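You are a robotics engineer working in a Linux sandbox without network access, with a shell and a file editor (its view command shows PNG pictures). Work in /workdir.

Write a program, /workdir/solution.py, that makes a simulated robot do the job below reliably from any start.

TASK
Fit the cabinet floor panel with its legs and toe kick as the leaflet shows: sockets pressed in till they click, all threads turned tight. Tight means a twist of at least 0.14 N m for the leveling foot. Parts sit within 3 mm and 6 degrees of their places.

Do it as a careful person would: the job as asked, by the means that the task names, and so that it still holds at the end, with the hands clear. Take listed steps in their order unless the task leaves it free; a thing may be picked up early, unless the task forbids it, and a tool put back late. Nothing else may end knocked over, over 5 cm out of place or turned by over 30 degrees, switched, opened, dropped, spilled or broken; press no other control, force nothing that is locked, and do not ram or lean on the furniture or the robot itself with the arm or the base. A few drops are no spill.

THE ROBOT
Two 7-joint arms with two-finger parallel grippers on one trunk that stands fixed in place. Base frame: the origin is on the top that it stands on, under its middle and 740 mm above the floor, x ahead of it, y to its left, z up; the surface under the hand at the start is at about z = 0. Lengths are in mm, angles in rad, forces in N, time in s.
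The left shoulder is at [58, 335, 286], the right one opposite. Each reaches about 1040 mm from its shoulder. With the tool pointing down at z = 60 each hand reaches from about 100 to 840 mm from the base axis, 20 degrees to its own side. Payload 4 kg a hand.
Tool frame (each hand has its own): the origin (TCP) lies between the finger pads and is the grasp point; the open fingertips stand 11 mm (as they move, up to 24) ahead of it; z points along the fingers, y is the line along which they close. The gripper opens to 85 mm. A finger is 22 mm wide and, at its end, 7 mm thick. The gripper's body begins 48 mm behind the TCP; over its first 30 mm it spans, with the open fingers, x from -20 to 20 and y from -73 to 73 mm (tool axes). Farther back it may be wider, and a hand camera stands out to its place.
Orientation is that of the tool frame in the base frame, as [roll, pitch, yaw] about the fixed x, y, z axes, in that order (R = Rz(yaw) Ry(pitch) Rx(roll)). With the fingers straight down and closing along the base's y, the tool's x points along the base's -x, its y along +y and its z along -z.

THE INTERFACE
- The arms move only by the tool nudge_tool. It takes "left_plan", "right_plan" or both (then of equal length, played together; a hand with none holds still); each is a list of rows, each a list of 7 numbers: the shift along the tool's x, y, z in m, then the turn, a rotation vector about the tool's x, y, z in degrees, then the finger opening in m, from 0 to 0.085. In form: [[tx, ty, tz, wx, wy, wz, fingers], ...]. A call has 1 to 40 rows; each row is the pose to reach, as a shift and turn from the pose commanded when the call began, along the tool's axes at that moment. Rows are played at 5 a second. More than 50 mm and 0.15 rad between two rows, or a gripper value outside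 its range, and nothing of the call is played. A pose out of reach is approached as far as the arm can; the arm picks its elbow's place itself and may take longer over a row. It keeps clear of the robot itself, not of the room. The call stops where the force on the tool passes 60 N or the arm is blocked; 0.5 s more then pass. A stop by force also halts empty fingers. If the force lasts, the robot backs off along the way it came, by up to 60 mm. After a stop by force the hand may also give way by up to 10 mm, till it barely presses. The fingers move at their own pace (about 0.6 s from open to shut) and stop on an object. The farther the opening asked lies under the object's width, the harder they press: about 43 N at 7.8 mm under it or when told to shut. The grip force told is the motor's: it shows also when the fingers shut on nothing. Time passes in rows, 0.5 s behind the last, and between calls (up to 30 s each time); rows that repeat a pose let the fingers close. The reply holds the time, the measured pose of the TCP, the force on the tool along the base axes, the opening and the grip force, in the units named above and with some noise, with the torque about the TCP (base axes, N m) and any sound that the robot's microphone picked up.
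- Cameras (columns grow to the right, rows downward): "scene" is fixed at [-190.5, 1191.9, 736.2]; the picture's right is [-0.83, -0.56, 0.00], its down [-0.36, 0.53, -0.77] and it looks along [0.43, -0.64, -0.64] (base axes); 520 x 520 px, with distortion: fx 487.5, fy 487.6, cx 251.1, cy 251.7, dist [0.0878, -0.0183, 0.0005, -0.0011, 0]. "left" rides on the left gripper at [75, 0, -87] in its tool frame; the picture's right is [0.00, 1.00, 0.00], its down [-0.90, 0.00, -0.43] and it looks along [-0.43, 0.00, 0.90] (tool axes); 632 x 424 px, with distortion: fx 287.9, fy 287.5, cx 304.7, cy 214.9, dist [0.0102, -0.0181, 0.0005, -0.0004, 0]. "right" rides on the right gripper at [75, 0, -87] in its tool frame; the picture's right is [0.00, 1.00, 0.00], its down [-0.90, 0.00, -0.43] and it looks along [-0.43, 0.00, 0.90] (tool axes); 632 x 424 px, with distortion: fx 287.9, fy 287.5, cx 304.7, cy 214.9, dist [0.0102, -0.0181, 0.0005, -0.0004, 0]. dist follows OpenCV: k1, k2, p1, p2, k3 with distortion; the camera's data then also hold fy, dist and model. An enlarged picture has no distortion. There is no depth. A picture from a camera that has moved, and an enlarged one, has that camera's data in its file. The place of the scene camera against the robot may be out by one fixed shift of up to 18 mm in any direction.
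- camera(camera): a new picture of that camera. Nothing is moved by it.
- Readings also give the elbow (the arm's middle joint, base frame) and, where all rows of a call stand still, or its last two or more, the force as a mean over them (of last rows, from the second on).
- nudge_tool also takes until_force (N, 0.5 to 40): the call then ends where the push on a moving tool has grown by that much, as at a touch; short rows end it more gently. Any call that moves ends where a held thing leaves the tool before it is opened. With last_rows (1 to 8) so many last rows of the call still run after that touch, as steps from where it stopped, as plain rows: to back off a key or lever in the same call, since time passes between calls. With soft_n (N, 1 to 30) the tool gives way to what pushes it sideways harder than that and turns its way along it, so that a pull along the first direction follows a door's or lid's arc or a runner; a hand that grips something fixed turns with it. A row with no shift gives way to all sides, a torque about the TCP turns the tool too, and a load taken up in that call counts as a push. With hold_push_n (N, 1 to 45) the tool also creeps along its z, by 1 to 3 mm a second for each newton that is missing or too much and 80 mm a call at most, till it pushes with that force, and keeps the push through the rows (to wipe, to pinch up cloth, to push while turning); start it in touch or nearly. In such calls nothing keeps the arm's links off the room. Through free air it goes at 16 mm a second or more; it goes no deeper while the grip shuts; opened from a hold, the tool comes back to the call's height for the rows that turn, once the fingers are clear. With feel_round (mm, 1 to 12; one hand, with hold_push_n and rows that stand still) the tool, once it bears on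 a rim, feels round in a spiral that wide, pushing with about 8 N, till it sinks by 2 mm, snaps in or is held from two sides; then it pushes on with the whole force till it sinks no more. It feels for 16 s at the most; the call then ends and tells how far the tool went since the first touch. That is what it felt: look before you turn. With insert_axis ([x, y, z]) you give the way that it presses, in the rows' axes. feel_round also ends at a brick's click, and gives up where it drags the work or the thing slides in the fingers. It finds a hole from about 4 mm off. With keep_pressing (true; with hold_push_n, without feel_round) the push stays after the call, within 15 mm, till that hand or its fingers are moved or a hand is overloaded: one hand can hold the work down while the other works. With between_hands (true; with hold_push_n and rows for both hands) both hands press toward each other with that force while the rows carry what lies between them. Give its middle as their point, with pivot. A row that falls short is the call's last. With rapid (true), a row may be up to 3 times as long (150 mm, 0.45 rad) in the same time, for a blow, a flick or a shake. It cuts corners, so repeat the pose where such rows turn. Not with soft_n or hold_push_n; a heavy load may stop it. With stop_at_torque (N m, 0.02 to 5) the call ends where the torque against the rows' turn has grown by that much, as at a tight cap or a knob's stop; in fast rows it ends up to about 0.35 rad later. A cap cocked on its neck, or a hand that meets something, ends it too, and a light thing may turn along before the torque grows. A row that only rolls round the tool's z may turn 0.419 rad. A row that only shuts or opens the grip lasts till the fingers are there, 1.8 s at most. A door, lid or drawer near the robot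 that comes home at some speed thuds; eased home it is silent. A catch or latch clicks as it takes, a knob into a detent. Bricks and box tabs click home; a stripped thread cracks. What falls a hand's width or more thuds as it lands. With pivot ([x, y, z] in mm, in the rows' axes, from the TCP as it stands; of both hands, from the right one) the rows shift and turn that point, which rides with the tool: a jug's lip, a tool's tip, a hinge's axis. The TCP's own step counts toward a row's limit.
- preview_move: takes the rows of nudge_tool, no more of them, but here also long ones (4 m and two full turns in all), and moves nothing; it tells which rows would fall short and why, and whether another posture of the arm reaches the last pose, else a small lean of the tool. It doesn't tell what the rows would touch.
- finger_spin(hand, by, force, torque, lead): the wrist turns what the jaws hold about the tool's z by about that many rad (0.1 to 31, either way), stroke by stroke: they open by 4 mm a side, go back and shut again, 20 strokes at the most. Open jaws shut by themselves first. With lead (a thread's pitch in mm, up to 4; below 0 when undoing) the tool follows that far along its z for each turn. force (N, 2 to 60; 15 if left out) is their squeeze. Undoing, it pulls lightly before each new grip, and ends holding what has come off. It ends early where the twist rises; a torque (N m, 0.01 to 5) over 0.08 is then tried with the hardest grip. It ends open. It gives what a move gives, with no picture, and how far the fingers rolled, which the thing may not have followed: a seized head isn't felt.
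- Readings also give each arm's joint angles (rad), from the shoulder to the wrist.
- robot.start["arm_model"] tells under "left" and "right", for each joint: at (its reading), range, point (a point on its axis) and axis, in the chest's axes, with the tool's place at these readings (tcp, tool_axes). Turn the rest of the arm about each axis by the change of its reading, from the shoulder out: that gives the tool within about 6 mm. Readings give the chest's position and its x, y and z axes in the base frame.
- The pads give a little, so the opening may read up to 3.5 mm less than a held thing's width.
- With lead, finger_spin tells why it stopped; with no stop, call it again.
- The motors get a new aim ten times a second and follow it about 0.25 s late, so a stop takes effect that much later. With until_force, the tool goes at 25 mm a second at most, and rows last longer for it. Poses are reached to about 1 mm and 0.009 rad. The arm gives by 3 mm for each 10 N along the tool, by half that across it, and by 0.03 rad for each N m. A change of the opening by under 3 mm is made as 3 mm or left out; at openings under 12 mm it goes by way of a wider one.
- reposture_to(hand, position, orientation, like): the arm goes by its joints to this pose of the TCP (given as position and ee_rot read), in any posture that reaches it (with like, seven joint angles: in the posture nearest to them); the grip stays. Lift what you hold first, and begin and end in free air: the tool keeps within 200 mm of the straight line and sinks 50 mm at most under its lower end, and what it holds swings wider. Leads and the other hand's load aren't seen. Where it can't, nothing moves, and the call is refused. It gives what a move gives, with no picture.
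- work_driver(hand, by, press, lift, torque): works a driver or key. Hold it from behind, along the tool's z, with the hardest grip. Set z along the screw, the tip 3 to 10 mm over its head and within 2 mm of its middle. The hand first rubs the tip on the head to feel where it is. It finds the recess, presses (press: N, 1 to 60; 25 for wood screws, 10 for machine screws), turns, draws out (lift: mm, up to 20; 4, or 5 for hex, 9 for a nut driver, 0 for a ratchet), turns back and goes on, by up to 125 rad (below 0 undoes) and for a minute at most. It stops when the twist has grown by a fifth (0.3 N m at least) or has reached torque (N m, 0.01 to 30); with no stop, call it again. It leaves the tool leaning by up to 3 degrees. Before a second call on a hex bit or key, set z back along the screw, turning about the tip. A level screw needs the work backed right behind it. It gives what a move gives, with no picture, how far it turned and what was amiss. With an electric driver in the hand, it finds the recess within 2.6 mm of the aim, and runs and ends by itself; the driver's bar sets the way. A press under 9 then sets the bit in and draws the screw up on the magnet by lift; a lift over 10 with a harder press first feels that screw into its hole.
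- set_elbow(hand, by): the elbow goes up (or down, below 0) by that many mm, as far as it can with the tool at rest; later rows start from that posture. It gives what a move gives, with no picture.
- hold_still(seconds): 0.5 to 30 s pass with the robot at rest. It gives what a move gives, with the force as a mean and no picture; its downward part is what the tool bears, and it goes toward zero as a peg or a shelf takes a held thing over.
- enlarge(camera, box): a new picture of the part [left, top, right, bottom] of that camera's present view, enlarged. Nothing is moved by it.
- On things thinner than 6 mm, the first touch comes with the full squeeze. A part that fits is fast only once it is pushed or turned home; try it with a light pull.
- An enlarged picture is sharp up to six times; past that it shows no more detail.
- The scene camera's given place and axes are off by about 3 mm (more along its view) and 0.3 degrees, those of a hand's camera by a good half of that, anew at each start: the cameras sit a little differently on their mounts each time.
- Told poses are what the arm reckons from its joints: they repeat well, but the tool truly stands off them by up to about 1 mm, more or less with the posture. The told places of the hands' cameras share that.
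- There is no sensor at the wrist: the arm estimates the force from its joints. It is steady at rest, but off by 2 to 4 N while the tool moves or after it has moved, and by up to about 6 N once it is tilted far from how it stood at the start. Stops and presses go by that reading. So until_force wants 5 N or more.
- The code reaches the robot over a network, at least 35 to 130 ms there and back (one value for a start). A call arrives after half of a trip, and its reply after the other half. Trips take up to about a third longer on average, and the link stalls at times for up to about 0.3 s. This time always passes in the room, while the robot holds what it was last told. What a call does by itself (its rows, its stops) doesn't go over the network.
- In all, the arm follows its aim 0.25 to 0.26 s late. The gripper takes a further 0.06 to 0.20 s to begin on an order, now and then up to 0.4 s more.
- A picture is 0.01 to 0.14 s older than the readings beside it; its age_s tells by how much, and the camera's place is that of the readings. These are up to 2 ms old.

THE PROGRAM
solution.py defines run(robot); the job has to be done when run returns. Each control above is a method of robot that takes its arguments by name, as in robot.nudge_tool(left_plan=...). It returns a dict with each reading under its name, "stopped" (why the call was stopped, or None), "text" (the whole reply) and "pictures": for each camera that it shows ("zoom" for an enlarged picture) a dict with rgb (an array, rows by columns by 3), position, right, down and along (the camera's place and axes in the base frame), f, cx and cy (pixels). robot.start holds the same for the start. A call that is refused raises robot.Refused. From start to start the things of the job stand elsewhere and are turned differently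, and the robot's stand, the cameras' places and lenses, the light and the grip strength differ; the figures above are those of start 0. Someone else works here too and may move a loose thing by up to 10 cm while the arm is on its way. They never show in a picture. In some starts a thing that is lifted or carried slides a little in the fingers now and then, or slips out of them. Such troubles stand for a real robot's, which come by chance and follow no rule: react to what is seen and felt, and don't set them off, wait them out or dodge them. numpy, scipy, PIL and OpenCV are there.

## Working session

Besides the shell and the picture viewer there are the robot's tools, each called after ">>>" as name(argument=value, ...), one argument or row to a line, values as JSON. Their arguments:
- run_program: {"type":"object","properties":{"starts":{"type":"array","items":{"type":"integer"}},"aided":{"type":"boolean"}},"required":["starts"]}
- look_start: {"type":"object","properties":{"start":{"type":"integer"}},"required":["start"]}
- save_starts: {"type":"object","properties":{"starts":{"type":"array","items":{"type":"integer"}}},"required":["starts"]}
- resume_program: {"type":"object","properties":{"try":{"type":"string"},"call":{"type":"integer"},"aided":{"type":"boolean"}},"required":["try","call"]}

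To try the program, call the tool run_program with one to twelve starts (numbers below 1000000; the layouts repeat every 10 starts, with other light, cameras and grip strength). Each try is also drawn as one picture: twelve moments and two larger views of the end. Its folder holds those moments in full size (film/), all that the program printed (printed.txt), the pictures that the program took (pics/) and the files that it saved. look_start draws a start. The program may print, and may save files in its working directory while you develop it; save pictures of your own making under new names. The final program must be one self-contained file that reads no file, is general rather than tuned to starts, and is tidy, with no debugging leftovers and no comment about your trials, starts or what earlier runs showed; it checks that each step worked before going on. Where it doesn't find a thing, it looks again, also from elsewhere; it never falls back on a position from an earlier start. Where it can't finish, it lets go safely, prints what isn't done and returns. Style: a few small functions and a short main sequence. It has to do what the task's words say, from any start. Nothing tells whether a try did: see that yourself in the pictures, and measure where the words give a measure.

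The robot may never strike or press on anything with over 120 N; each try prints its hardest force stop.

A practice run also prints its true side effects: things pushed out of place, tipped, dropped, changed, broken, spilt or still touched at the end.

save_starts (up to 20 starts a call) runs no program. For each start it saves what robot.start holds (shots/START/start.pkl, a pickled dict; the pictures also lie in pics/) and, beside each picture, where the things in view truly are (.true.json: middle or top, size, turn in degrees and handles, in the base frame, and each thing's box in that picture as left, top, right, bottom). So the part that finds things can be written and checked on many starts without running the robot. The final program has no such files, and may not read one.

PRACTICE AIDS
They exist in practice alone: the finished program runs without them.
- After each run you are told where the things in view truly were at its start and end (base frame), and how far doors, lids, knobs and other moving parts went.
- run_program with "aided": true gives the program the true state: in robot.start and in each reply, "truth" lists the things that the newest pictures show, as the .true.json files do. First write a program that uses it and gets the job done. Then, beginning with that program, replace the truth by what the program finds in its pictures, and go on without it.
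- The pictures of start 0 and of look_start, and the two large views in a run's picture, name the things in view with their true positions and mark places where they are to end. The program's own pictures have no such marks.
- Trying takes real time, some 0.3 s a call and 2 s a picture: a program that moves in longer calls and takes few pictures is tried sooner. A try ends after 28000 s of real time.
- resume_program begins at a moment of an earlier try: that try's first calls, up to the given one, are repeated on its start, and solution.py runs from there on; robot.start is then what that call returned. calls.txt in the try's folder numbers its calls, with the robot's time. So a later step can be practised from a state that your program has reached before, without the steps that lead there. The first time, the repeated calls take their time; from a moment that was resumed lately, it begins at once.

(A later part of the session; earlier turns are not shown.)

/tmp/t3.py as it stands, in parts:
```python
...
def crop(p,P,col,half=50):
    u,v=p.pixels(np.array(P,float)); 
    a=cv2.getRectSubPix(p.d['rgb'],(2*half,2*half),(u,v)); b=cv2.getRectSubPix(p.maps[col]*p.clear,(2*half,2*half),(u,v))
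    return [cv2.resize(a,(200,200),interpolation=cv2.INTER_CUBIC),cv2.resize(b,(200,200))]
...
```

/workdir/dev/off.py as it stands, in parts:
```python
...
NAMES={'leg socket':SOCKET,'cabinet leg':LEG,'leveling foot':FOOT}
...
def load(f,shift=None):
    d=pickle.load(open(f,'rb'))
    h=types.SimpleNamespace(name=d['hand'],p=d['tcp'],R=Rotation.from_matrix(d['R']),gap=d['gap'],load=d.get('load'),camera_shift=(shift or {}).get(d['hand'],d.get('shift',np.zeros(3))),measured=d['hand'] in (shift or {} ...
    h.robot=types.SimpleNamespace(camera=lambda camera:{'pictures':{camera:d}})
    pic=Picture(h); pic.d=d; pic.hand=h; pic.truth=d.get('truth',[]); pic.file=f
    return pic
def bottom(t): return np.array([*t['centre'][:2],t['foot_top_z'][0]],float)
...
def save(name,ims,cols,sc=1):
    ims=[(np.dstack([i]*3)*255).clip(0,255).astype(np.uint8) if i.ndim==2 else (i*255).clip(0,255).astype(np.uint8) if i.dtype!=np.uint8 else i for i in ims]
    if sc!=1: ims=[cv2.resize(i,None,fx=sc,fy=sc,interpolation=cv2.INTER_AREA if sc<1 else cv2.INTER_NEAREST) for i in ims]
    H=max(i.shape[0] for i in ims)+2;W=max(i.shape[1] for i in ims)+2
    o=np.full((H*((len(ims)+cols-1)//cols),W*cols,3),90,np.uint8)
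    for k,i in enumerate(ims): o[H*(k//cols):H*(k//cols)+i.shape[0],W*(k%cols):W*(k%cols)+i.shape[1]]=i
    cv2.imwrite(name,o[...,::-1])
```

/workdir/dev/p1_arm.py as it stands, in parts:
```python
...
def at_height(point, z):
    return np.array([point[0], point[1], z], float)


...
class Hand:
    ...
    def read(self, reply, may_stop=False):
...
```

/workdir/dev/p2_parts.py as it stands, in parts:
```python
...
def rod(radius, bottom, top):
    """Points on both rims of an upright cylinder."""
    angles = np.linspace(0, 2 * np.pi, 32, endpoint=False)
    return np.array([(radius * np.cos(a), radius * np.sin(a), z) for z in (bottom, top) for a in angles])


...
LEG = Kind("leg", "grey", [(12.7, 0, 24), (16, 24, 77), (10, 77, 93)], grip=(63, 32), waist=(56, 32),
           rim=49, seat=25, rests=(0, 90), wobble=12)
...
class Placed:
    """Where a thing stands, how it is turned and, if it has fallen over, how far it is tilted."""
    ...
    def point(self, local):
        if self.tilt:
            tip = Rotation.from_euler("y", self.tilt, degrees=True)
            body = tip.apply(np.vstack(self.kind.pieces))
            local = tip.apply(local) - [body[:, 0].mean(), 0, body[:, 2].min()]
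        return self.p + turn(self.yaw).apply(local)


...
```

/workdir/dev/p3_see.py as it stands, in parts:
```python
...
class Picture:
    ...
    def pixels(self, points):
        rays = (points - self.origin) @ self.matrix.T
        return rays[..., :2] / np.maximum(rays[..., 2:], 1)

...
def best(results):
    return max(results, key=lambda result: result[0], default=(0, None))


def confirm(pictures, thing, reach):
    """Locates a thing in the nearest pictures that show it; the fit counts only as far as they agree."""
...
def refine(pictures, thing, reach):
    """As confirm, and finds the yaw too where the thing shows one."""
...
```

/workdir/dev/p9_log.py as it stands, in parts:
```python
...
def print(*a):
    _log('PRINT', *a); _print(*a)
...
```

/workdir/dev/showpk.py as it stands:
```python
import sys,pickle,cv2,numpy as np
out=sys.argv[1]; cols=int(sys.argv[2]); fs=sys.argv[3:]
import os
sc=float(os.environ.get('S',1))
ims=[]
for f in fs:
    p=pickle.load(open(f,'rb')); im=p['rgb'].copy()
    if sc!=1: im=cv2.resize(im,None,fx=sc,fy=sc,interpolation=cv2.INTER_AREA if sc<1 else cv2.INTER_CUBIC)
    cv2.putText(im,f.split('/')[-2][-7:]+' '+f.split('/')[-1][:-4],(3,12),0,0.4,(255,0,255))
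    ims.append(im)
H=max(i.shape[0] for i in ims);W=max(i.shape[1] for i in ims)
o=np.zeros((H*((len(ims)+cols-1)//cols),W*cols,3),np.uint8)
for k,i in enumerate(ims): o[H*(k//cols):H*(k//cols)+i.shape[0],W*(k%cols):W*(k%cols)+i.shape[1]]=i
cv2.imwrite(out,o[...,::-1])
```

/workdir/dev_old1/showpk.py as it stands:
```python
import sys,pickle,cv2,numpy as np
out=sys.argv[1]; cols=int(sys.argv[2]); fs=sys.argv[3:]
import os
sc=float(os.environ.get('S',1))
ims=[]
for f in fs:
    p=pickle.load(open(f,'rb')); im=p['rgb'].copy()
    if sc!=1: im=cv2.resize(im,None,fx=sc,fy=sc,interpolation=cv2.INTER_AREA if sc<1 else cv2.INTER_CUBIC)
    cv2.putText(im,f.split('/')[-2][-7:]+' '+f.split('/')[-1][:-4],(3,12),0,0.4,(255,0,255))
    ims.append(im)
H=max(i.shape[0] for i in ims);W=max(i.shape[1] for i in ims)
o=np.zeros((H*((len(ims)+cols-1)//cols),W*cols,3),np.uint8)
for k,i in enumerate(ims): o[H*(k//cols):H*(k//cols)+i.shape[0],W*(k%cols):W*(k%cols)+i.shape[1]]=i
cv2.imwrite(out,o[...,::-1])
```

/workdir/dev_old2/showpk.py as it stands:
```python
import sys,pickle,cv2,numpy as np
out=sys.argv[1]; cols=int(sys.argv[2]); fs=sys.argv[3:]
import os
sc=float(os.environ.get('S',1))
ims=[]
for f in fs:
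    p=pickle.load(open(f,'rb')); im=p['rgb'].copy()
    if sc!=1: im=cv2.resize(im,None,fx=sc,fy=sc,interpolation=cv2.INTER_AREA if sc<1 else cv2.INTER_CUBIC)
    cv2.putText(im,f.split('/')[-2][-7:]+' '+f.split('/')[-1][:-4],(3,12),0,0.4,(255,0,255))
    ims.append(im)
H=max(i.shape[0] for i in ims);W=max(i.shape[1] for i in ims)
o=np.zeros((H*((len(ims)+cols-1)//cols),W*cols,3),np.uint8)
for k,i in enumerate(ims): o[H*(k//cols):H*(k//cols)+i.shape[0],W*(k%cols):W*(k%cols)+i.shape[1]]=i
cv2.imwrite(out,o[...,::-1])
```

```bash
cd /workdir; for s in 30 31 32 45 36; do echo == $s; awk '/DROP leg/{f=1} f&&/plan_kick/{exit} f' runs/026_start$s/log.txt | grep -E "truth|examine|plan_part|lower|PRINT|guess" | head -16 | cut -c1-200; done
```

```text
== 30
[639] truth after drop [('cabinet leg', [338, 228, 16], 90)]
[639] PRINT Looking again: test drop of a leg.
[683] guess_parts d089 0.71 leg[337.6 230.4  -0. ] yaw 93.0 tilt 90, 0.71 leg[337.6 230.4  -0. ] yaw 93.0 tilt 90, 0.59 leg[423.6 575.2   0. ], 0.58 leg[ 202.2 -509.1   -0. ] yaw 179.5 tilt 90, 0.55 l
[705] examine d091 0.68 leg[337.2 231.3  -0. ] yaw 95.5 tilt 90
[725] examine d093 0.81 leg[423.3 575.1   0. ]
[725] plan_part leg[337.2 231.3  -0. ] yaw 95.5 tilt 90 left yaw -84 lean -20 cost 23.0 -> None [ 31.2 795.1  60.1] left yaw -180 lean 70 cost 56.9
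[762] PRINT Looking again: a leg was set down to be gripped anew.
[809] guess_parts d103 0.72 leg[ 38.1 795.5   0. ], 0.56 leg[ 709.3 -814.7   -0. ] yaw 176.5 tilt 90, 0.54 leg[ 364.3 -201.1    0. ] yaw 93.0 tilt 90, 0.53 leg[ 364.3 -467.8    0. ] yaw 91.5 tilt 90, 
[830] examine d105 0.76 leg[ 41.9 795.2   0. ]
[830] plan_part leg[ 41.9 795.2   0. ] left yaw -90 lean 0 cost 0.0 -> 3 [334.2 433.8 100. ] left yaw -165 lean 0 cost 0.0
[854] lower True off [-0.3 -0.2  5.7]
[856] plan_part leg[423.5 575.8   0. ] left yaw -15 lean 0 cost 5.6 -> 2 [327.9 643.3 100. ] left yaw -135 lean 0 cost 0.0
[902] lower True off [-1.4  0.3  0.5]
[905] plan_part leg[253.1 306.2   0. ] left yaw -180 lean -16 cost 6.4 -> 1 [194.9 431.2  99.5] left yaw -150 lean -16 cost 6.4
[925] lower True off [-0.4 -0.6 -0.3]
== 31
[720] truth after drop [('cabinet leg', [450, -135, 16], 90)]
[720] PRINT Looking again: test drop of a leg.
[756] guess_parts d092 0.77 foot[ 406.9 -159.5   -0. ], 0.67 leg[ 451.5 -135.5    0. ] yaw 262.0 tilt 90, 0.61 leg[508.6 117.7  -0. ] yaw 87.0 tilt 90, 0.56 leg[ 725.4 -228.8   -0. ] yaw 273.0 tilt 90
[780] examine d094 0.71 foot[ 406.  -161.4   -0. ]
[800] examine d096 0.77 leg[ 449.3 -138.3    0. ] yaw 261.5 tilt 90
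[800] plan_part leg[ 449.3 -138.3    0. ] yaw 261.5 tilt 90 left yaw 66 lean 0 cost 35.7 -> None [ 171.2 -131.9   30. ] left yaw 15 lean 0 cost 50.9
[841] PRINT Looking again: a leg was set down to be gripped anew.
[892] guess_parts d106 0.89 foot[ 358.6 -154.5    0. ], 0.75 leg[ 160.5 -136.3   -0. ] yaw 15.0 tilt 90, 0.62 leg[509.2 117.4  -0. ] yaw 85.5 tilt 90, 0.54 foot[711.9 -79.1   0. ] yaw 280.0 tilt 90, 0
[915] examine d108 0.89 foot[ 359. -156.    0.]
[942] examine d110 0.68 leg[ 161.  -135.4   -0. ] yaw 17.0 tilt 90
[942] plan_part leg[ 161.  -135.4   -0. ] yaw 17.0 tilt 90 left yaw 17 lean 50 cost 41.7 -> None [338.2  85.7  84.2] left yaw 60 lean -40 cost 19.2
[984] PRINT Looking again: a leg was set down to be gripped anew.
[1028] guess_parts d120 0.61 leg[509.3 118.1  -0. ] yaw 86.0 tilt 90, 0.61 leg[344.2  97.5  19. ], 0.54 leg[ 408.8 -661.8   -0. ] yaw 267.5 tilt 90, 0.53 leg[ 373.5 -958.1    0. ] yaw 176.5 tilt 90, 0
[1049] examine d122 0.32 leg[506.7 128.3   0. ]
[1068] examine d124 0.70 leg[344.1  95.7  19. ]
[1068] plan_part leg[344.1  95.7  19. ] left yaw -225 lean 0 cost 0.0 -> 0 [280.7 199.  100. ] left yaw -210 lean 0 cost 0.0
== 32
[560] truth after drop [('cabinet leg', [353, 111, 35], 90)]
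[560] PRINT Looking again: test drop of a leg.
[610] guess_parts d073 0.77 leg[352.4 107.2  19. ] yaw 268.0 tilt 90, 0.54 leg[ 723.7 -332.1   -0. ] yaw 85.5 tilt 90, 0.50 leg[519.6 -48.5  -0. ] yaw 276.0 tilt 90, 0.50 leg[ 378.5 -723.5    0. ] yaw
[631] examine d075 0.67 leg[352.6 108.2  19. ] yaw 265.5 tilt 90
[631] plan_part leg[352.6 108.2  19. ] yaw 265.5 tilt 90 left yaw -80 lean -10 cost 58.7 -> None [294.3 -50.8  48.8] left yaw 30 lean -10 cost 46.0
[669] PRINT Looking again: a leg was set down to be gripped anew.
[714] guess_parts d085 0.77 leg[306.8 -54.9  19. ] yaw 28.0 tilt 90, 0.76 leg[306.8 -54.9  19. ] yaw 28.0 tilt 90, 0.54 leg[ 724.1 -332.1   -0. ] yaw 85.0 tilt 90, 0.50 leg[ 378.9 -723.4    0. ] yaw -
[736] examine d087 0.69 leg[308.3 -53.7  19. ] yaw 28.5 tilt 90
[736] plan_part leg[308.3 -53.7  19. ] yaw 28.5 tilt 90 left yaw 29 lean 50 cost 70.8 -> None [310.  -10.4  84.2] left yaw 30 lean -40 cost 19.3
[780] PRINT Looking again: a leg was set down to be gripped anew.
[826] guess_parts d097 0.64 leg[317.2  -5.2  19. ], 0.54 leg[ 723.9 -337.6   -0. ] yaw 273.0 tilt 90, 0.50 leg[ 379.  -723.5    0. ] yaw -3.5 tilt 90, 0.50 leg[519.2 -48.4   0. ] yaw 275.0 tilt 90, 0.
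[846] examine d099 0.73 leg[318.2  -5.5  19. ]
[846] plan_part leg[318.2  -5.5  19. ] left yaw -225 lean 0 cost 0.0 -> 1 [ 248.6 -111.6  100. ] left yaw -240 lean 0 cost 0.0
[868] lower True off [-0.7  0.4  5. ]
[870] plan_part leg[ 209.9 -224.3    0. ] left yaw -255 lean 0 cost 2.8 -> 2 [394.7  98.  100. ] left yaw -210 lean 0 cost 0.0
[889] lower True off [-0.2  0.4  0.3]
== 45
[565] truth after drop [('cabinet leg', [346, 9, 35], 90)]
[565] PRINT Looking again: test drop of a leg.
[602] guess_parts d073 0.80 leg[344.9   7.5  19. ] yaw 180.5 tilt 90, 0.80 leg[344.9   7.6  19. ] yaw 180.0 tilt 90, 0.53 leg[ 726.5 -332.3   -0. ] yaw 84.5 tilt 90, 0.53 leg[ 372.8 -725.     0. ] yaw
[623] examine d075 0.80 leg[343.8   8.3  19. ] yaw 180.0 tilt 90
[623] plan_part leg[343.8   8.3  19. ] yaw 180.0 tilt 90 left yaw -0 lean -20 cost 16.5 -> None [ 313.4 -114.3   79.1] left yaw -165 lean 70 cost 46.6
[670] PRINT Looking again: a leg was set down to be gripped anew.
[716] guess_parts d085 0.68 leg[ 325.6 -113.8   19. ], 0.54 leg[ 408.5 -763.7   -0. ] yaw 267.5 tilt 90, 0.50 leg[ 234.7 -763.8   -0. ] yaw 272.0 tilt 90, 0.49 leg[ 246.3 -723.1   -0. ] yaw 177.5 tilt
[739] examine d087 0.69 leg[ 325.2 -111.9   19. ]
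[739] plan_part leg[ 325.2 -111.9   19. ] right yaw -135 lean 0 cost 0.0 -> 3 [ 415.2 -167.6  100. ] right yaw -150 lean 0 cost 0.0
[760] lower True off [-0.2  0.4  0. ]
[762] plan_part leg[ 261.6 -307.9    0. ] right yaw -180 lean -8 cost 3.2 -> 0 [272.7  44.1  99.9] right yaw -120 lean -8 cost 3.2
[775] PRINT Looking again: a part slipped out of the fingers.
[812] guess_parts d100 0.74 leg[ 211.8 -229.8    0. ] yaw 348.5 tilt 90, 0.74 leg[ 211.8 -229.8    0. ] yaw 346.5 tilt 90, 0.50 leg[ 378.9 -724.2   -0. ] yaw -1.0 tilt 90, 0.49 leg[ 742.4 -302.    -0.
[836] examine d102 0.69 leg[ 210.6 -228.4   -0. ] yaw 346.5 tilt 90
[836] plan_part leg[ 210.6 -228.4   -0. ] yaw 346.5 tilt 90 left yaw -208 lean 0 cost 51.3 -> None [303.3 -80.5  49. ] left yaw 30 lean 0 cost 47.5
[853] PRINT Looking again: the fingers did not shut on a leg.
== 36
[456] truth after drop [('cabinet leg', [261, 156, 35], 90)]
[456] PRINT Looking again: test drop of a leg.
[502] guess_parts d061 0.73 leg[262.3 154.8  19. ] yaw -8.5 tilt 90, 0.73 leg[262.3 154.8  19. ] yaw -8.5 tilt 90, 0.61 leg[520.9 240.1   0. ] yaw 85.5 tilt 90, 0.58 leg[ 460.1 -289.4   -0. ] yaw 267.
[525] examine d063 0.60 leg[263.  154.7  19. ] yaw -11.5 tilt 90
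[525] plan_part leg[263.  154.7  19. ] yaw -11.5 tilt 90 right yaw -12 lean -10 cost 57.1 -> None [153.2 -89.3  29.8] right yaw -150 lean -10 cost 56.8
[557] PRINT Looking again: a leg was set down to be gripped anew.
[594] guess_parts d073 0.65 leg[158. -88.   0.] yaw 210.0 tilt 90, 0.61 leg[520.7 239.4  -0. ] yaw 84.0 tilt 90, 0.57 leg[ 460.4 -283.3   -0. ] yaw 94.0 tilt 90, 0.53 leg[ 247.5 -860.    -0. ] yaw 181
[614] examine d075 0.66 leg[160.7 -85.6   0. ] yaw 213.0 tilt 90
[614] plan_part leg[160.7 -85.6   0. ] yaw 213.0 tilt 90 left yaw -147 lean 40 cost 36.9 -> None [339.6 202.3  84.2] left yaw -150 lean -40 cost 17.6
[625] PRINT Looking again: the left arm found no way.
[673] guess_parts d083 0.72 leg[158.1 -88.2  -0. ] yaw 211.0 tilt 90, 0.58 leg[ 459.9 -289.1   -0. ] yaw 267.5 tilt 90, 0.52 leg[ 247.2 -859.9   -0. ] yaw 183.0 tilt 90, 0.52 leg[ 374.5 -858.3   -0. ]
[696] examine d085 0.66 leg[160.8 -85.9  -0. ] yaw 212.0 tilt 90
[696] plan_part leg[160.8 -85.9  -0. ] yaw 212.0 tilt 90 left yaw 32 lean -30 cost 21.2 -> None [161.8 -90.3  62. ] left yaw 0 lean 60 cost 52.5
[733] PRINT Looking again: a leg was set down to be gripped anew.
[778] guess_parts d095 0.68 leg[145.4 -90.7   0. ], 0.57 leg[ 460.6 -283.1   -0. ] yaw 93.5 tilt 90, 0.52 leg[ 374.8 -858.1   -0. ] yaw 177.0 tilt 90, 0.52 leg[ 247.5 -860.1   -0. ] yaw 180.0 tilt 90,
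[799] examine d097 0.71 leg[149.7 -90.8   0. ]
```

```bash
cd /workdir; cat > /tmp/v1.py <<'E'
exec(open('/workdir/dev/off.py').read())
ims=[]
for s,ns in ((30,(90,91,104,105)),(31,(95,96,109,110)),(32,(74,75,86,87)),(45,(74,75,101,102)),(36,(62,63,96,97))):
    for n in ns:
        f=glob.glob(f'/workdir/runs/026_start{s}/d{n:03d}_*')[0]; p=load(f)
        ts=[t for t in p.truth if t['name']=='cabinet leg' and t['tilt']>5]
        if not ts: ims.append(np.zeros((60,60,3),np.uint8)); continue
        t=ts[0]; c=p.pixels(np.array(t['centre']))
        print(s,n,t)
        im=cv2.getRectSubPix(p.d['rgb'],(140,140),tuple(map(float,c)))
        ims.append(cv2.resize(im,None,fx=2,fy=2,interpolation=cv2.INTER_CUBIC))
save('/workdir/m.png',ims,4)
E
python /tmp/v1.py | cut -c1-200
```

```text
30 90 {'name': 'cabinet leg', 'centre': [338.0, 228.0, 16.0], 'size': [32.0, 32.0, 93.0], 'yaw': 3.0, 'tilt': 90, 'foot_top_z': [-1.0, 33.0]}
30 91 {'name': 'cabinet leg', 'centre': [338.0, 228.0, 16.0], 'size': [32.0, 32.0, 93.0], 'yaw': 3.0, 'tilt': 90, 'foot_top_z': [-1.0, 33.0]}
30 104 {'name': 'cabinet leg', 'centre': [42.0, 796.0, 47.0], 'size': [32.0, 32.0, 93.0], 'yaw': -10.0, 'tilt': 180, 'foot_top_z': [0.0, 93.0]}
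30 105 {'name': 'cabinet leg', 'centre': [42.0, 796.0, 47.0], 'size': [32.0, 32.0, 93.0], 'yaw': -10.0, 'tilt': 180, 'foot_top_z': [0.0, 93.0]}
31 95 {'name': 'cabinet leg', 'centre': [450.0, -135.0, 16.0], 'size': [32.0, 32.0, 93.0], 'yaw': 171.0, 'tilt': 90, 'foot_top_z': [-5.0, 37.0]}
31 96 {'name': 'cabinet leg', 'centre': [450.0, -135.0, 16.0], 'size': [32.0, 32.0, 93.0], 'yaw': 171.0, 'tilt': 90, 'foot_top_z': [-5.0, 37.0]}
31 109 {'name': 'cabinet leg', 'centre': [158.0, -136.0, 16.0], 'size': [32.0, 32.0, 93.0], 'yaw': 105.0, 'tilt': 90, 'foot_top_z': [-3.0, 35.0]}
31 110 {'name': 'cabinet leg', 'centre': [158.0, -136.0, 16.0], 'size': [32.0, 32.0, 93.0], 'yaw': 105.0, 'tilt': 90, 'foot_top_z': [-3.0, 35.0]}
32 74 {'name': 'cabinet leg', 'centre': [353.0, 111.0, 35.0], 'size': [32.0, 32.0, 93.0], 'yaw': -2.0, 'tilt': 90, 'foot_top_z': [16.0, 54.0]}
32 75 {'name': 'cabinet leg', 'centre': [353.0, 111.0, 35.0], 'size': [32.0, 32.0, 93.0], 'yaw': -2.0, 'tilt': 90, 'foot_top_z': [16.0, 54.0]}
32 86 {'name': 'cabinet leg', 'centre': [305.0, -55.0, 35.0], 'size': [32.0, 32.0, 93.0], 'yaw': -60.0, 'tilt': 90, 'foot_top_z': [13.0, 57.0]}
32 87 {'name': 'cabinet leg', 'centre': [305.0, -55.0, 35.0], 'size': [32.0, 32.0, 93.0], 'yaw': -60.0, 'tilt': 90, 'foot_top_z': [13.0, 57.0]}
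45 74 {'name': 'cabinet leg', 'centre': [346.0, 9.0, 35.0], 'size': [32.0, 32.0, 93.0], 'yaw': -90.0, 'tilt': 90, 'foot_top_z': [18.0, 52.0]}
45 75 {'name': 'cabinet leg', 'centre': [346.0, 9.0, 35.0], 'size': [32.0, 32.0, 93.0], 'yaw': -90.0, 'tilt': 90, 'foot_top_z': [18.0, 52.0]}
45 101 {'name': 'cabinet leg', 'centre': [208.0, -227.0, 16.0], 'size': [32.0, 32.0, 93.0], 'yaw': -101.0, 'tilt': 90, 'foot_top_z': [-3.0, 35.0]}
45 102 {'name': 'cabinet leg', 'centre': [208.0, -227.0, 16.0], 'size': [32.0, 32.0, 93.0], 'yaw': -101.0, 'tilt': 90, 'foot_top_z': [-3.0, 35.0]}
36 62 {'name': 'cabinet leg', 'centre': [261.0, 156.0, 35.0], 'size': [32.0, 32.0, 93.0], 'yaw': 81.0, 'tilt': 90, 'foot_top_z': [16.0, 54.0]}
36 63 {'name': 'cabinet leg', 'centre': [261.0, 156.0, 35.0], 'size': [32.0, 32.0, 93.0], 'yaw': 81.0, 'tilt': 90, 'foot_top_z': [16.0, 54.0]}
36 96 {'name': 'cabinet leg', 'centre': [149.0, -91.0, 47.0], 'size': [32.0, 32.0, 93.0], 'yaw': -102.0, 'tilt': 180, 'foot_top_z': [0.0, 93.0]}
36 97 {'name': 'cabinet leg', 'centre': [149.0, -91.0, 47.0], 'size': [32.0, 32.0, 93.0], 'yaw': -102.0, 'tilt': 180, 'foot_top_z': [0.0, 93.0]}
```

View /workdir/m.png

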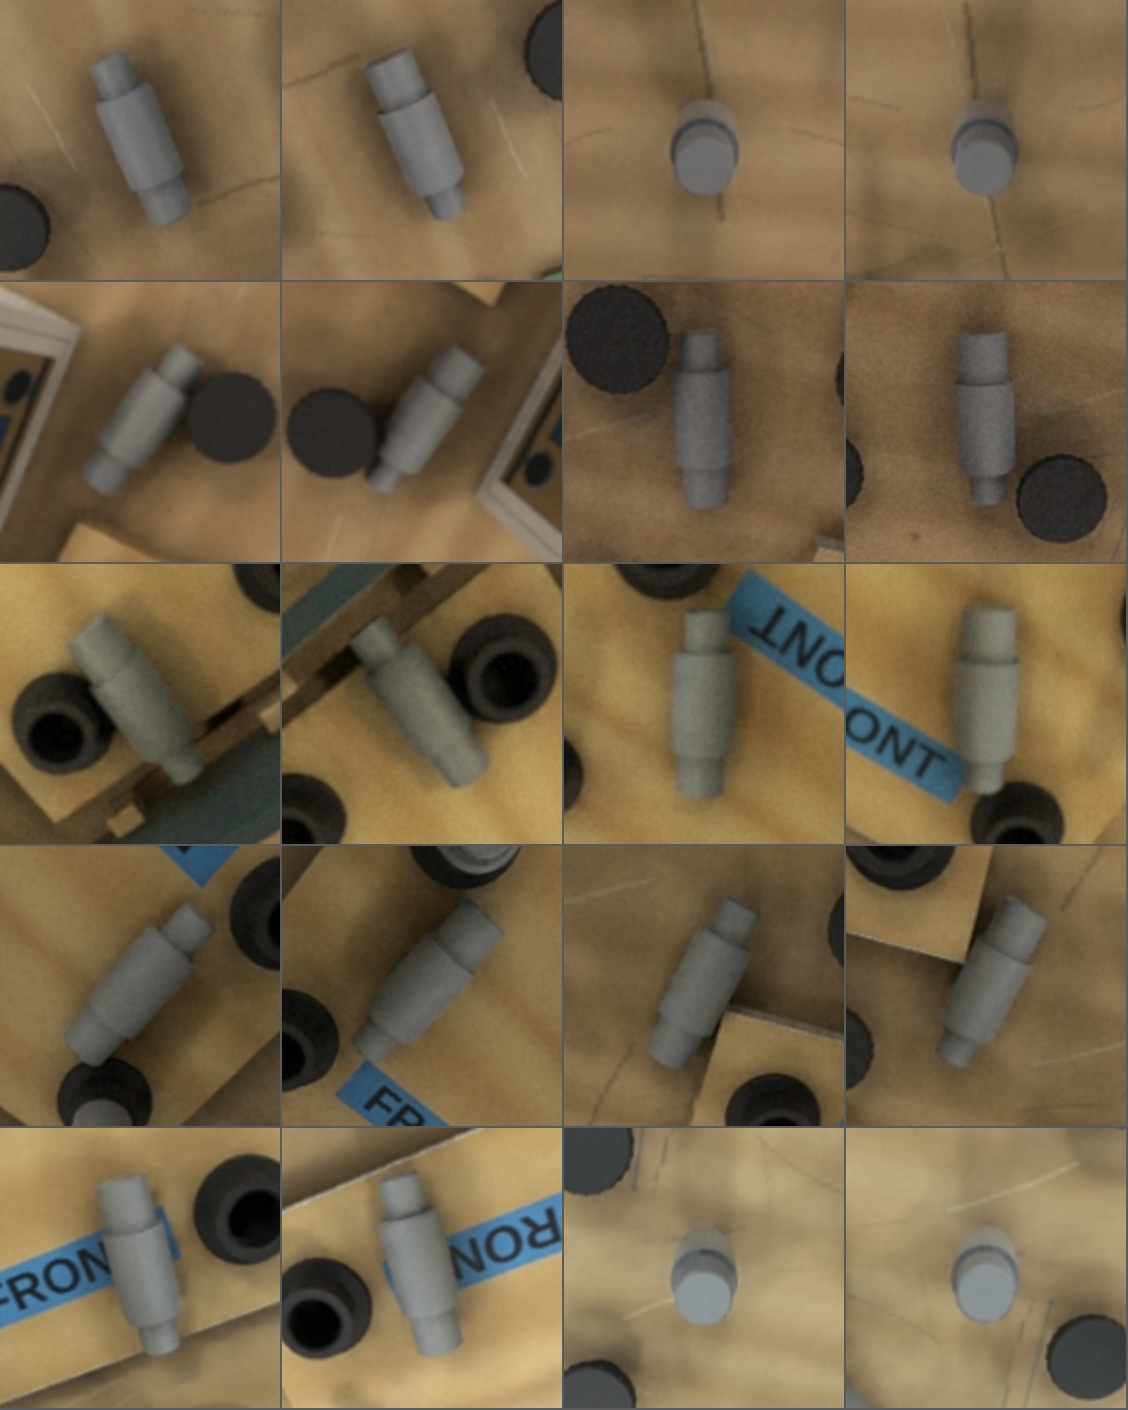

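```bash
cd /workdir; cat > /tmp/v2.py <<'E'
exec(open('/workdir/dev/off.py').read())
ims=[]
for s,ns in ((30,(90,91)),(31,(95,96)),(31,(109,110)),(32,(74,75)),(32,(86,87)),(45,(74,75)),(45,(101,102)),(36,(62,63)),(36,(74,75)),(36,(84,85))):
    ps=[load(glob.glob(f'/workdir/runs/026_start{s}/d{n:03d}_*')[0]) for n in ns]
    t=[t for t in ps[0].truth if t['name']=='cabinet leg' and t['tilt']>5][0]
    p=at_height(t['centre'],t['centre'][2]-16)
    res=[refine(ps,Placed(p,t['yaw']+a,LEG,90),8) for a in (-90,90)]
    print(s,ns,[(round(f,3),r.yaw-t['yaw'],(r.p-p)[:2].round(1)) for f,r in res])
    for pic,(f,r) in zip(ps,res):
        c=pic.pixels(np.array(t['centre']))
        im=cv2.resize(cv2.getRectSubPix(pic.maps['grey'].astype(np.float32),(110,110),tuple(map(float,c))),None,fx=2,fy=2)
        im=(np.dstack([im]*3)*200).astype(np.uint8)
        for piece in LEG.pieces: cv2.polylines(im,[cv2.convexHull(np.int32((pic.pixels(res[0][1].point(piece))-c+55)*2))],True,(255,0,0))
        ims.append(im)
save('/workdir/m.png',ims,6)
E
python /tmp/v2.py | cut -c1-200
```

```text
30 (90, 91) [(np.float32(0.827), -90.5, array([-0.4, -2.1])), (np.float32(0.682), 86.0, array([-0.5,  3.3]))]
31 (95, 96) [(np.float32(0.639), -92.5, array([0.1, 2.3])), (np.float32(0.768), 90.5, array([-0.7, -3.3]))]
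31 (109, 110) [(np.float32(0.674), -92.5, array([3. , 0.5])), (np.float32(0.812), 89.5, array([-2.3, -0.8]))]
32 (74, 75) [(np.float32(0.672), -93.0, array([-0.4, -2.9])), (np.float32(0.805), 90.0, array([-0.2,  3. ]))]
32 (86, 87) [(np.float32(0.814), -90.0, array([-1.5, -1.3])), (np.float32(0.688), 89.0, array([3.4, 1.3]))]
45 (74, 75) [(np.float32(0.803), -90.0, array([-2.2, -0.7])), (np.float32(0.657), 87.0, array([ 3.3, -0.8]))]
45 (101, 102) [(np.float32(0.824), -90.5, array([-2.6, -0.3])), (np.float32(0.692), 87.5, array([ 2.6, -1.4]))]
36 (62, 63) [(np.float32(0.611), -87.0, array([ 2. , -1.5])), (np.float32(0.72), 90.0, array([-3.5, -0.4]))]
36 (74, 75) [(np.float32(0.657), -87.0, array([-2.4, -1.6])), (np.float32(0.789), 90.5, array([2.4, 1.2]))]
36 (84, 85) [(np.float32(0.661), -87.0, array([-2.2, -1.9])), (np.float32(0.791), 90.0, array([2.7, 0.8]))]
```

View /workdir/m.png

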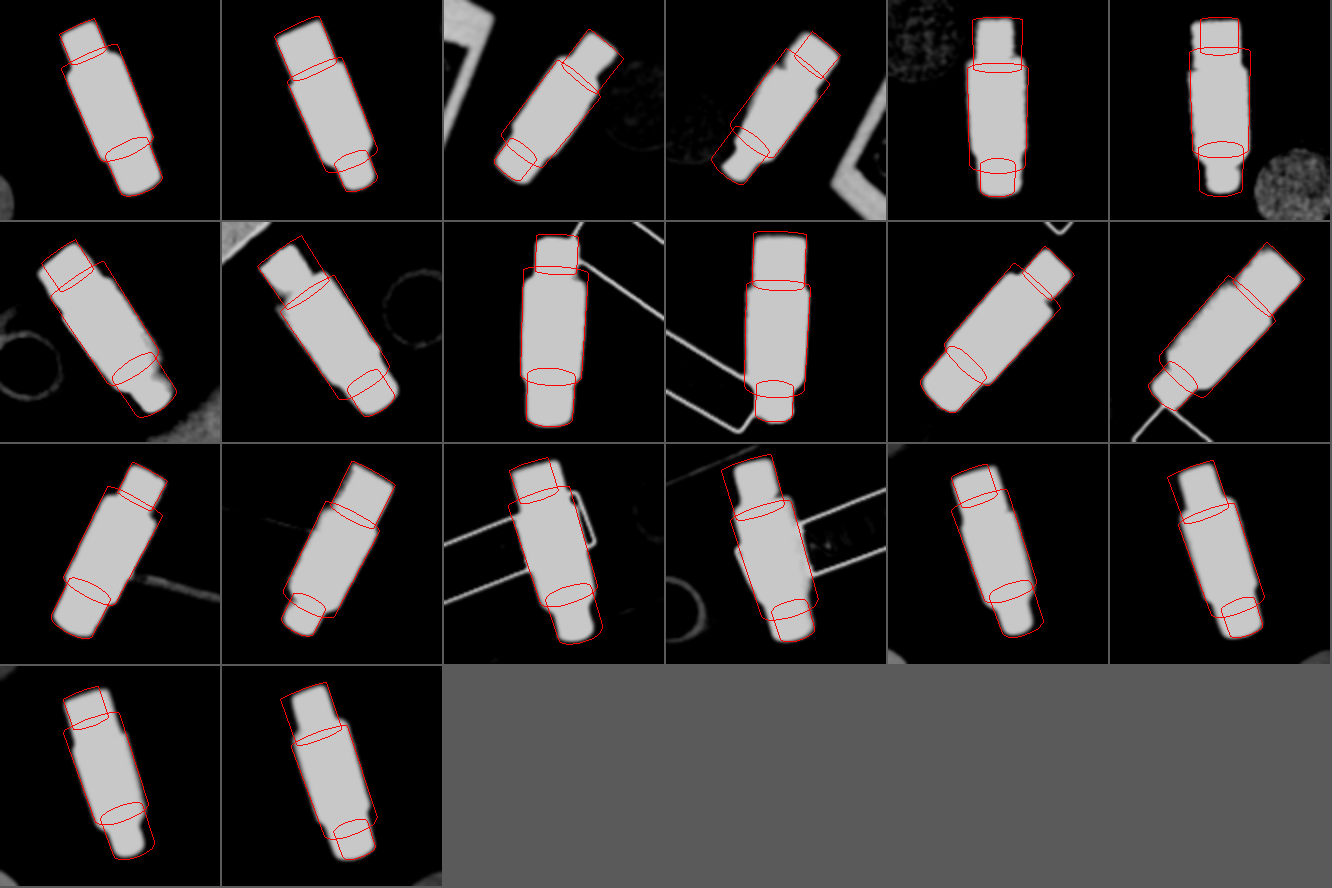

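```bash
cd /workdir; grep -n "reposture" runs/026_start39/calls.txt | tail -12 | cut -c1-330; tail -3 runs/026_start39/moves.txt | cut -c1-200; cat runs/026_start*/calls.txt | grep -c reposture;  grep -il refus runs/026_start39/* 2>/dev/null | head
```

```text
1079:1079 2281.0 s reposture_to
1081:1081 2283.8 s reposture_to
1083:1083 2286.7 s reposture_to
1085:1085 2289.5 s reposture_to
1086:1086 2296.7 s reposture_to
1088:1088 2299.7 s reposture_to
1090:1090 2302.5 s reposture_to
1092:1092 2305.4 s reposture_to
1094:1094 2311.5 s reposture_to
1095:1095 2315.9 s reposture_to
1096:1096 2318.7 s reposture_to
1100:1100 2327.6 s reposture_to
 2320.5 r move<let_go<free_hands<withdraw              p[531.2  84.5 353.9] F[ 2.   0.2 -0.8] Tz 0.01 gap 84.8 0.1 q[ 0.7  0.9  0.   0.2 -0.   2.  -1.2] []
 2321.2 r move<go_round<park<withdraw                  p[523.8  78.5 353.5] F[2.6 0.4 0.1] Tz -0.11 gap 84.8 0.0 q[ 0.7  0.9  0.   0.4 -0.   1.9 -1.2] []
 2327.6 r jump<go_round<park<withdraw<run              p[ 130.2 -739.8  379.9] F[ 2.4  0.3 -0.7] Tz 0.07 gap 85.1 0.1 q[-1.4  0.2 -0.   1.3  0.   1.6  0. ] []
3391
runs/026_start39/solution.py
```

```bash
cd /workdir; cat > /tmp/v3.py <<'E'
exec(open('/workdir/dev/off.py').read())
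sets=[]
for s,ns in ((30,(90,91)),(31,(109,110)),(32,(86,87)),(45,(74,75)),(36,(74,75))):
    ps=[load(glob.glob(f'/workdir/runs/026_start{s}/d{n:03d}_*')[0]) for n in ns]
    t=[t for t in ps[0].truth if t['name']=='cabinet leg' and t['tilt']>5][0]
    p=at_height(t['centre'],t['centre'][2]-16)
    sets.append((ps,best([refine(ps,Placed(p,t['yaw']+a,LEG,90),8) for a in (-90,90)])[1]))
for steps in ([(12.7,0,24),(16,24,77),(10,77,93)],[(12.7,0,24),(16,24,74),(10,74,93)],[(12.7,0,24),(16,24,72),(10,72,93)],[(12.7,0,24),(15.5,24,74),(9.5,74,93)],[(12.3,0,22),(15.5,22,74),(9.5,74,93)],[(12,0,24),(15,24,74),(9,74,93)]):
    LEG.pieces=[rod(*s) for s in steps]
    print(steps,np.array([(refine(ps,q,8)[0],refine(ps,replace(q,yaw=q.yaw+180),8)[0]) for ps,q in sets]).mean(0))
LEG.pieces=[rod(*s) for s in [(12.7,0,24),(16,24,74),(10,74,93)]]
for f in sorted(glob.glob('/workdir/runs/026_start*/d*_examine.pkl'))[::2]:
    g=re.sub(r'd(\d+)_',lambda m:f'd{int(m[1])+1:03d}_',f)
    try: d=pickle.load(open(f,'rb')); os=pickle.load(open(g,'rb'))
    except: continue
    for t in d['truth']:
        if t['name']=='cabinet leg' and t['tilt'] in (0,180) and t['centre'][2]<70 and norm(d['tcp'][:2]-t['centre'][:2])<30:
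            ps=[load(f),load(g)]; p=bottom(t)
            print(f[-28:],t['tilt'],[round(float(confirm(ps,Placed(p,0,LEG,k),8)[0]),2) for k in (0,180)])
E
python /tmp/v3.py | cut -c1-200
```

```text
[(12.7, 0, 24), (16, 24, 77), (10, 77, 93)] [0.81 0.67]
[(12.7, 0, 24), (16, 24, 74), (10, 74, 93)] [0.85 0.68]
[(12.7, 0, 24), (16, 24, 72), (10, 72, 93)] [0.87 0.69]
[(12.7, 0, 24), (15.5, 24, 74), (9.5, 74, 93)] [0.88 0.69]
[(12.3, 0, 22), (15.5, 22, 74), (9.5, 74, 93)] [0.87 0.71]
[(12, 0, 24), (15, 24, 74), (9, 74, 93)] [0.88 0.71]
026_start30/d009_examine.pkl 0 [0.82, 0.67]
026_start30/d052_examine.pkl 0 [0.86, 0.74]
026_start30/d066_examine.pkl 0 [0.87, 0.75]
026_start30/d092_examine.pkl 0 [0.85, 0.73]
026_start30/d104_examine.pkl 180 [0.79, 0.79]
026_start31/d009_examine.pkl 0 [0.72, 0.66]
026_start31/d030_examine.pkl 0 [0.74, 0.67]
026_start31/d044_examine.pkl 0 [0.74, 0.67]
026_start31/d078_examine.pkl 0 [0.74, 0.67]
026_start31/d123_examine.pkl 180 [0.74, 0.71]
026_start33/d101_examine.pkl 0 [0.82, 0.64]
026_start36/d096_examine.pkl 180 [0.74, 0.72]
026_start37/d062_examine.pkl 0 [0.85, 0.68]
026_start45/d086_examine.pkl 0 [0.75, 0.6]
026_start45/d149_examine.pkl 180 [0.73, 0.69]
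```

```bash
cd /workdir; show(){ awk -v a=$2 -v b=$3 '$1>=a && $1<=b' runs/026_start$1/moves.txt | sed -E 's/<fit_part.* p\[/ p[/; s/ q\[[^]]*\]//; s/ +/ /g' | cut -c1-150; }; grep -E "plan_part|PRINT|examine|truth" runs/026_start45/log.txt | awk -F'[][]' '$2>830 && $2<1130' | cut -c1-170; show 45 848 854; echo; grep -E "plan_part|PRINT|examine|truth|refine" runs/026_start39/log.txt | awk -F'[][]' '$2>80 && $2<520' | cut -c1-170|head -40; echo;  grep -vE "kick|find_parts" runs/026_start34/log.txt | awk '/DROP/{f=1} f' | cut -c1-230
```

```text
[836] examine d102 0.69 leg[ 210.6 -228.4   -0. ] yaw 346.5 tilt 90
[836] plan_part leg[ 210.6 -228.4   -0. ] yaw 346.5 tilt 90 left yaw -208 lean 0 cost 51.3 -> None [303.3 -80.5  49. ] left yaw 30 lean 0 cost 47.5
[853] PRINT Looking again: the fingers did not shut on a leg.
[923] examine d114 0.70 leg[ 210.6 -227.1   -0. ] yaw 332.5 tilt 90
[923] plan_part leg[ 210.6 -227.1   -0. ] yaw 332.5 tilt 90 left yaw -223 lean 0 cost 50.9 -> None [303.3 -80.5  49. ] left yaw 30 lean 0 cost 47.5
[940] PRINT Looking again: the fingers did not shut on a leg.
[1011] examine d126 0.86 leg[ 206.7 -223.2   -0. ] yaw 137.5 tilt 90
[1011] plan_part leg[ 206.7 -223.2   -0. ] yaw 137.5 tilt 90 left yaw -237 lean 0 cost 50.2 -> None [303.3 -80.5  49. ] left yaw 30 lean 0 cost 47.5
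[1044] PRINT Looking again: a leg was set down to be gripped anew.
[1108] examine d138 0.65 leg[290.3 -88.5  19. ] yaw 206.5 tilt 90
[1108] plan_part leg[290.3 -88.5  19. ] yaw 206.5 tilt 90 left yaw 27 lean -20 cost 23.2 -> None [ 313.5 -114.5   79.1] left yaw -165 lean 70 cost 46.7
 848.3 l move<pick p[ 217.9 -230.4 93.8] F[ 1.3 -1.9 1. ] Tz 0.19 gap 48.0 0.1 []
 851.0 l move<feel_down<pick p[ 217.6 -230.3 43.5] F[ 0.4 -2.4 2.3] Tz -0.06 gap 48.0 0.1 []
 852.7 l move<pick p[ 217.9 -230.8 46.7] F[ 0.3 -2.9 3.1] Tz -0.03 gap 26.4 22.8 []
 853.8 l move<let_go<free_hands<run p[ 217.8 -230.6 44.4] F[-0.4 -2.6 0.2] Tz 0.03 gap 42.5 0.1 []

[96] plan_part socket[416.8 303.5  -0. ] left yaw -195 lean 0 cost 1.5 -> 0 [304.   86.1  51. ] left yaw -240 lean 0 cost 1.6
[109] refine d013 0.92 socket[419.2 303.6  -0. ] moved [2.4 0.1]
[111] refine d014 0.91 socket[419.2 303.5  -0. ] moved [-0.  -0.1]
[120] truth after drop [('leg socket', [257, 436, 24], 18)]
[120] PRINT Looking again: test drop of a socket.
[187] examine d024 0.57 socket[256.3 437.8  -0. ]
[187] plan_part socket[600.9 270.   -0. ] left yaw -135 lean 0 cost 2.2 -> 1 [ 292.8 -123.6   51. ] left yaw -240 lean 0 cost 0.0
[193] refine d025 0.89 socket[600.8 270.9  -0. ] moved [-0.1  0.8]
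[194] refine d026 0.87 socket[600.5 270.6  -0. ] moved [-0.3 -0.3]
[206] refine d027 0.90 hole[ 293.  -124.1   19. ] moved [ 0.3 -0.6]
[216] plan_part socket[256.3 437.8  -0. ] left yaw -150 lean -8 cost 3.2 -> 0 [305.2  85.   51.8] left yaw -225 lean -8 cost 3.2
[223] refine d028 0.55 socket[254.8 438.4  -0. ] moved [-1.5  0.6]
[225] refine d029 0.52 socket[256.  432.7  -0. ] moved [ 1.3 -5.8]
[225] PRINT Looking again: a socket is not where it was seen.
[286] examine d039 0.59 socket[255.9 438.5  -0. ] yaw 0.0 tilt 180
[286] plan_part socket[255.9 438.5  -0. ] yaw 0.0 tilt 180 right yaw -105 lean 30 cost 16.5 -> None [368.2 -29.1  46.2] right yaw -240 lean -40 cost 55.6
[309] refine d040 0.63 socket[255.1 437.3  -0. ] yaw 0.0 tilt 180 moved [-0.8 -1.2]
[312] refine d041 0.53 socket[256.5 438.1  -0. ] yaw 0.0 tilt 180 moved [1.4 0.8]
[316] PRINT Looking again: the fingers did not shut on a socket.
[375] examine d051 0.57 socket[258.7 438.8  -0. ]
[375] plan_part socket[258.7 438.8  -0. ] left yaw -150 lean -8 cost 3.2 -> 0 [305.2  85.   51.8] left yaw -225 lean -8 cost 3.2
[382] refine d052 0.53 socket[257.  438.7  -0. ] moved [-1.7 -0.1]
[383] refine d053 0.54 socket[257.6 434.2   0. ] moved [ 0.7 -4.5]
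[387] PRINT Looking again: the fingers did not shut on a socket.
[449] examine d063 0.65 socket[257. 433.  -0.] yaw 0.0 tilt 180
[449] plan_part socket[257. 433.  -0.] yaw 0.0 tilt 180 right yaw -105 lean 30 cost 16.3 -> None [368.2 -29.1  46.2] right yaw -240 lean -40 cost 55.6
[471] refine d064 0.64 socket[256.4 431.3  -0. ] yaw 0.0 tilt 180 moved [-0.6 -1.7]
[473] refine d065 0.54 socket[256.6 432.7  -0. ] yaw 0.0 tilt 180 moved [0.2 1.4]
[491] PRINT Looking again: a socket was set down to be gripped anew.

[213] DROP socket [387.9 142.2 199.5]
[213] truth after drop [('leg socket', [402, 127, 34], 140)]
[213] PRINT Looking again: test drop of a socket.
[260] guess_parts d031 0.53 socket[404.4 129.5   0. ] yaw 219.0 tilt 49, 0.50 socket[724.  851.1   0. ] yaw 336.0 tilt 109
[282] examine d033 0.55 socket[402.1 126.    0. ] yaw 0.0 tilt 180
[282] plan_part socket[402.1 126.    0. ] yaw 0.0 tilt 180 left yaw 90 lean -40 cost 69.5 -> None [312.1 -65.4  46.2] left yaw -150 lean -40 cost 59.4
[303] refine d034 0.40 socket[421.4 132.5   0. ] yaw 0.0 tilt 180 moved [19.3  6.5]
[303] PRINT Looking again: a socket is not where it was seen.
[349] guess_parts d042 0.51 socket[405.  128.6   0. ] yaw 209.5 tilt 49, 0.50 socket[723.6 851.7   0. ] yaw 335.0 tilt 109
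[369] examine d044 0.55 socket[403.  127.2   0. ] yaw 218.0 tilt 49
[369] examine d044 0.00 socket[723.6 851.7   0. ]
[406] guess_parts d052 0.61 socket[399.  126.9   0. ] yaw 343.0 tilt 49, 0.50 socket[723.6 851.7   0. ] yaw 335.0 tilt 109
[426] examine d054 0.55 socket[402.5 126.3   0. ] yaw 0.0 tilt 180
[426] examine d054 0.00 socket[723.6 851.7   0. ]
[470] guess_parts d062 0.61 socket[399.  126.9   0. ] yaw 343.0 tilt 49, 0.50 socket[723.6 851.7   0. ] yaw 335.0 tilt 109
[491] examine d064 0.54 socket[403.3 127.5   0. ] yaw 217.5 tilt 49
[491] examine d064 0.00 socket[723.6 851.7   0. ]
[491] PRINT Giving up: a socket is nowhere to be seen.
```

```bash
cd /workdir; cat > dev/crop.py <<'E'
# crop.py run name start:n,n,... : crops around the tilted part
exec(open('/workdir/dev/off.py').read())
ims=[]
for a in sys.argv[2:]:
    s,ns=a.split(':')
    for n in map(int,ns.split(',')):
        f=glob.glob(f'/workdir/runs/{sys.argv[1]}_start{s}/d{n:03d}_*')[0]; p=load(f)
        ts=sorted([t for t in p.truth if t['name'] in NAMES or t['name']=='toe kick'],key=lambda t:(t['tilt']<5,norm(p.hand.p[:2]-t['centre'][:2])))
        t=ts[0]; c=p.pixels(np.array(t['centre']))
        print(s,n,t['name'],t['centre'],t['yaw'],t['tilt'],t['foot_top_z'])
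        w=400 if t['name']=='toe kick' else 140
        ims.append(cv2.resize(cv2.getRectSubPix(p.d['rgb'],(w,w),tuple(map(float,c))),(280,280),interpolation=cv2.INTER_CUBIC))
save('/workdir/m.png',ims,4)
E
python dev/crop.py 026 39:23,24,38,39 34:32,33,43,44 48:56,57; grep -vE "find_parts" runs/026_start31/log.txt | tail -12 | cut -c1-200; python dev/showpk.py m2.png 3 $(ls runs/026_start31/d*pick.pkl | tail -1) $(ls runs/026_start31/d*sweep.pkl | tail -5)
```

```text
39 23 leg socket [257.0, 436.0, 24.0] -86.0 18 [-6.0, 55.0]
39 24 leg socket [257.0, 436.0, 24.0] -86.0 18 [-6.0, 55.0]
39 38 leg socket [257.0, 436.0, 24.0] -86.0 18 [-6.0, 55.0]
39 39 leg socket [257.0, 436.0, 24.0] -86.0 18 [-6.0, 55.0]
34 32 leg socket [402.0, 127.0, 34.0] 19.0 140 [-4.0, 71.0]
34 33 leg socket [402.0, 127.0, 34.0] 19.0 140 [-4.0, 71.0]
34 43 leg socket [402.0, 127.0, 34.0] 19.0 140 [-4.0, 71.0]
34 44 leg socket [402.0, 127.0, 34.0] 19.0 140 [-4.0, 71.0]
48 56 toe kick [334.0, 575.0, 27.0] 180.0 35 [-28.0, 82.0]
48 57 cabinet leg [46.0, 225.0, 16.0] -179.0 90 [-3.0, 35.0]
[1188] guess_parts d143 
[1188] plan_kick left yaw -176 lean 0 cost 0.1 -> left yaw -92 lean 0 cost 6.1
[1195] refine d144 0.43 toe kick[333.2 424.2   3. ] yaw 184.0 tilt 0.0 moved [-24.6  -2.6]
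[1195] PRINT Looking again: a toe kick is not where it was seen.
[1236] find_kick None
[1236] guess_parts d152 
[1269] find_kick None
[1269] guess_parts d160 
[1310] find_kick None
[1310] guess_parts d168 
[1310] PRINT Giving up: the toe kick is nowhere to be seen.
[1319] PRINT Not done: 4 x foot to fit, the toe kick to fit, 4 x foot to tighten.
```

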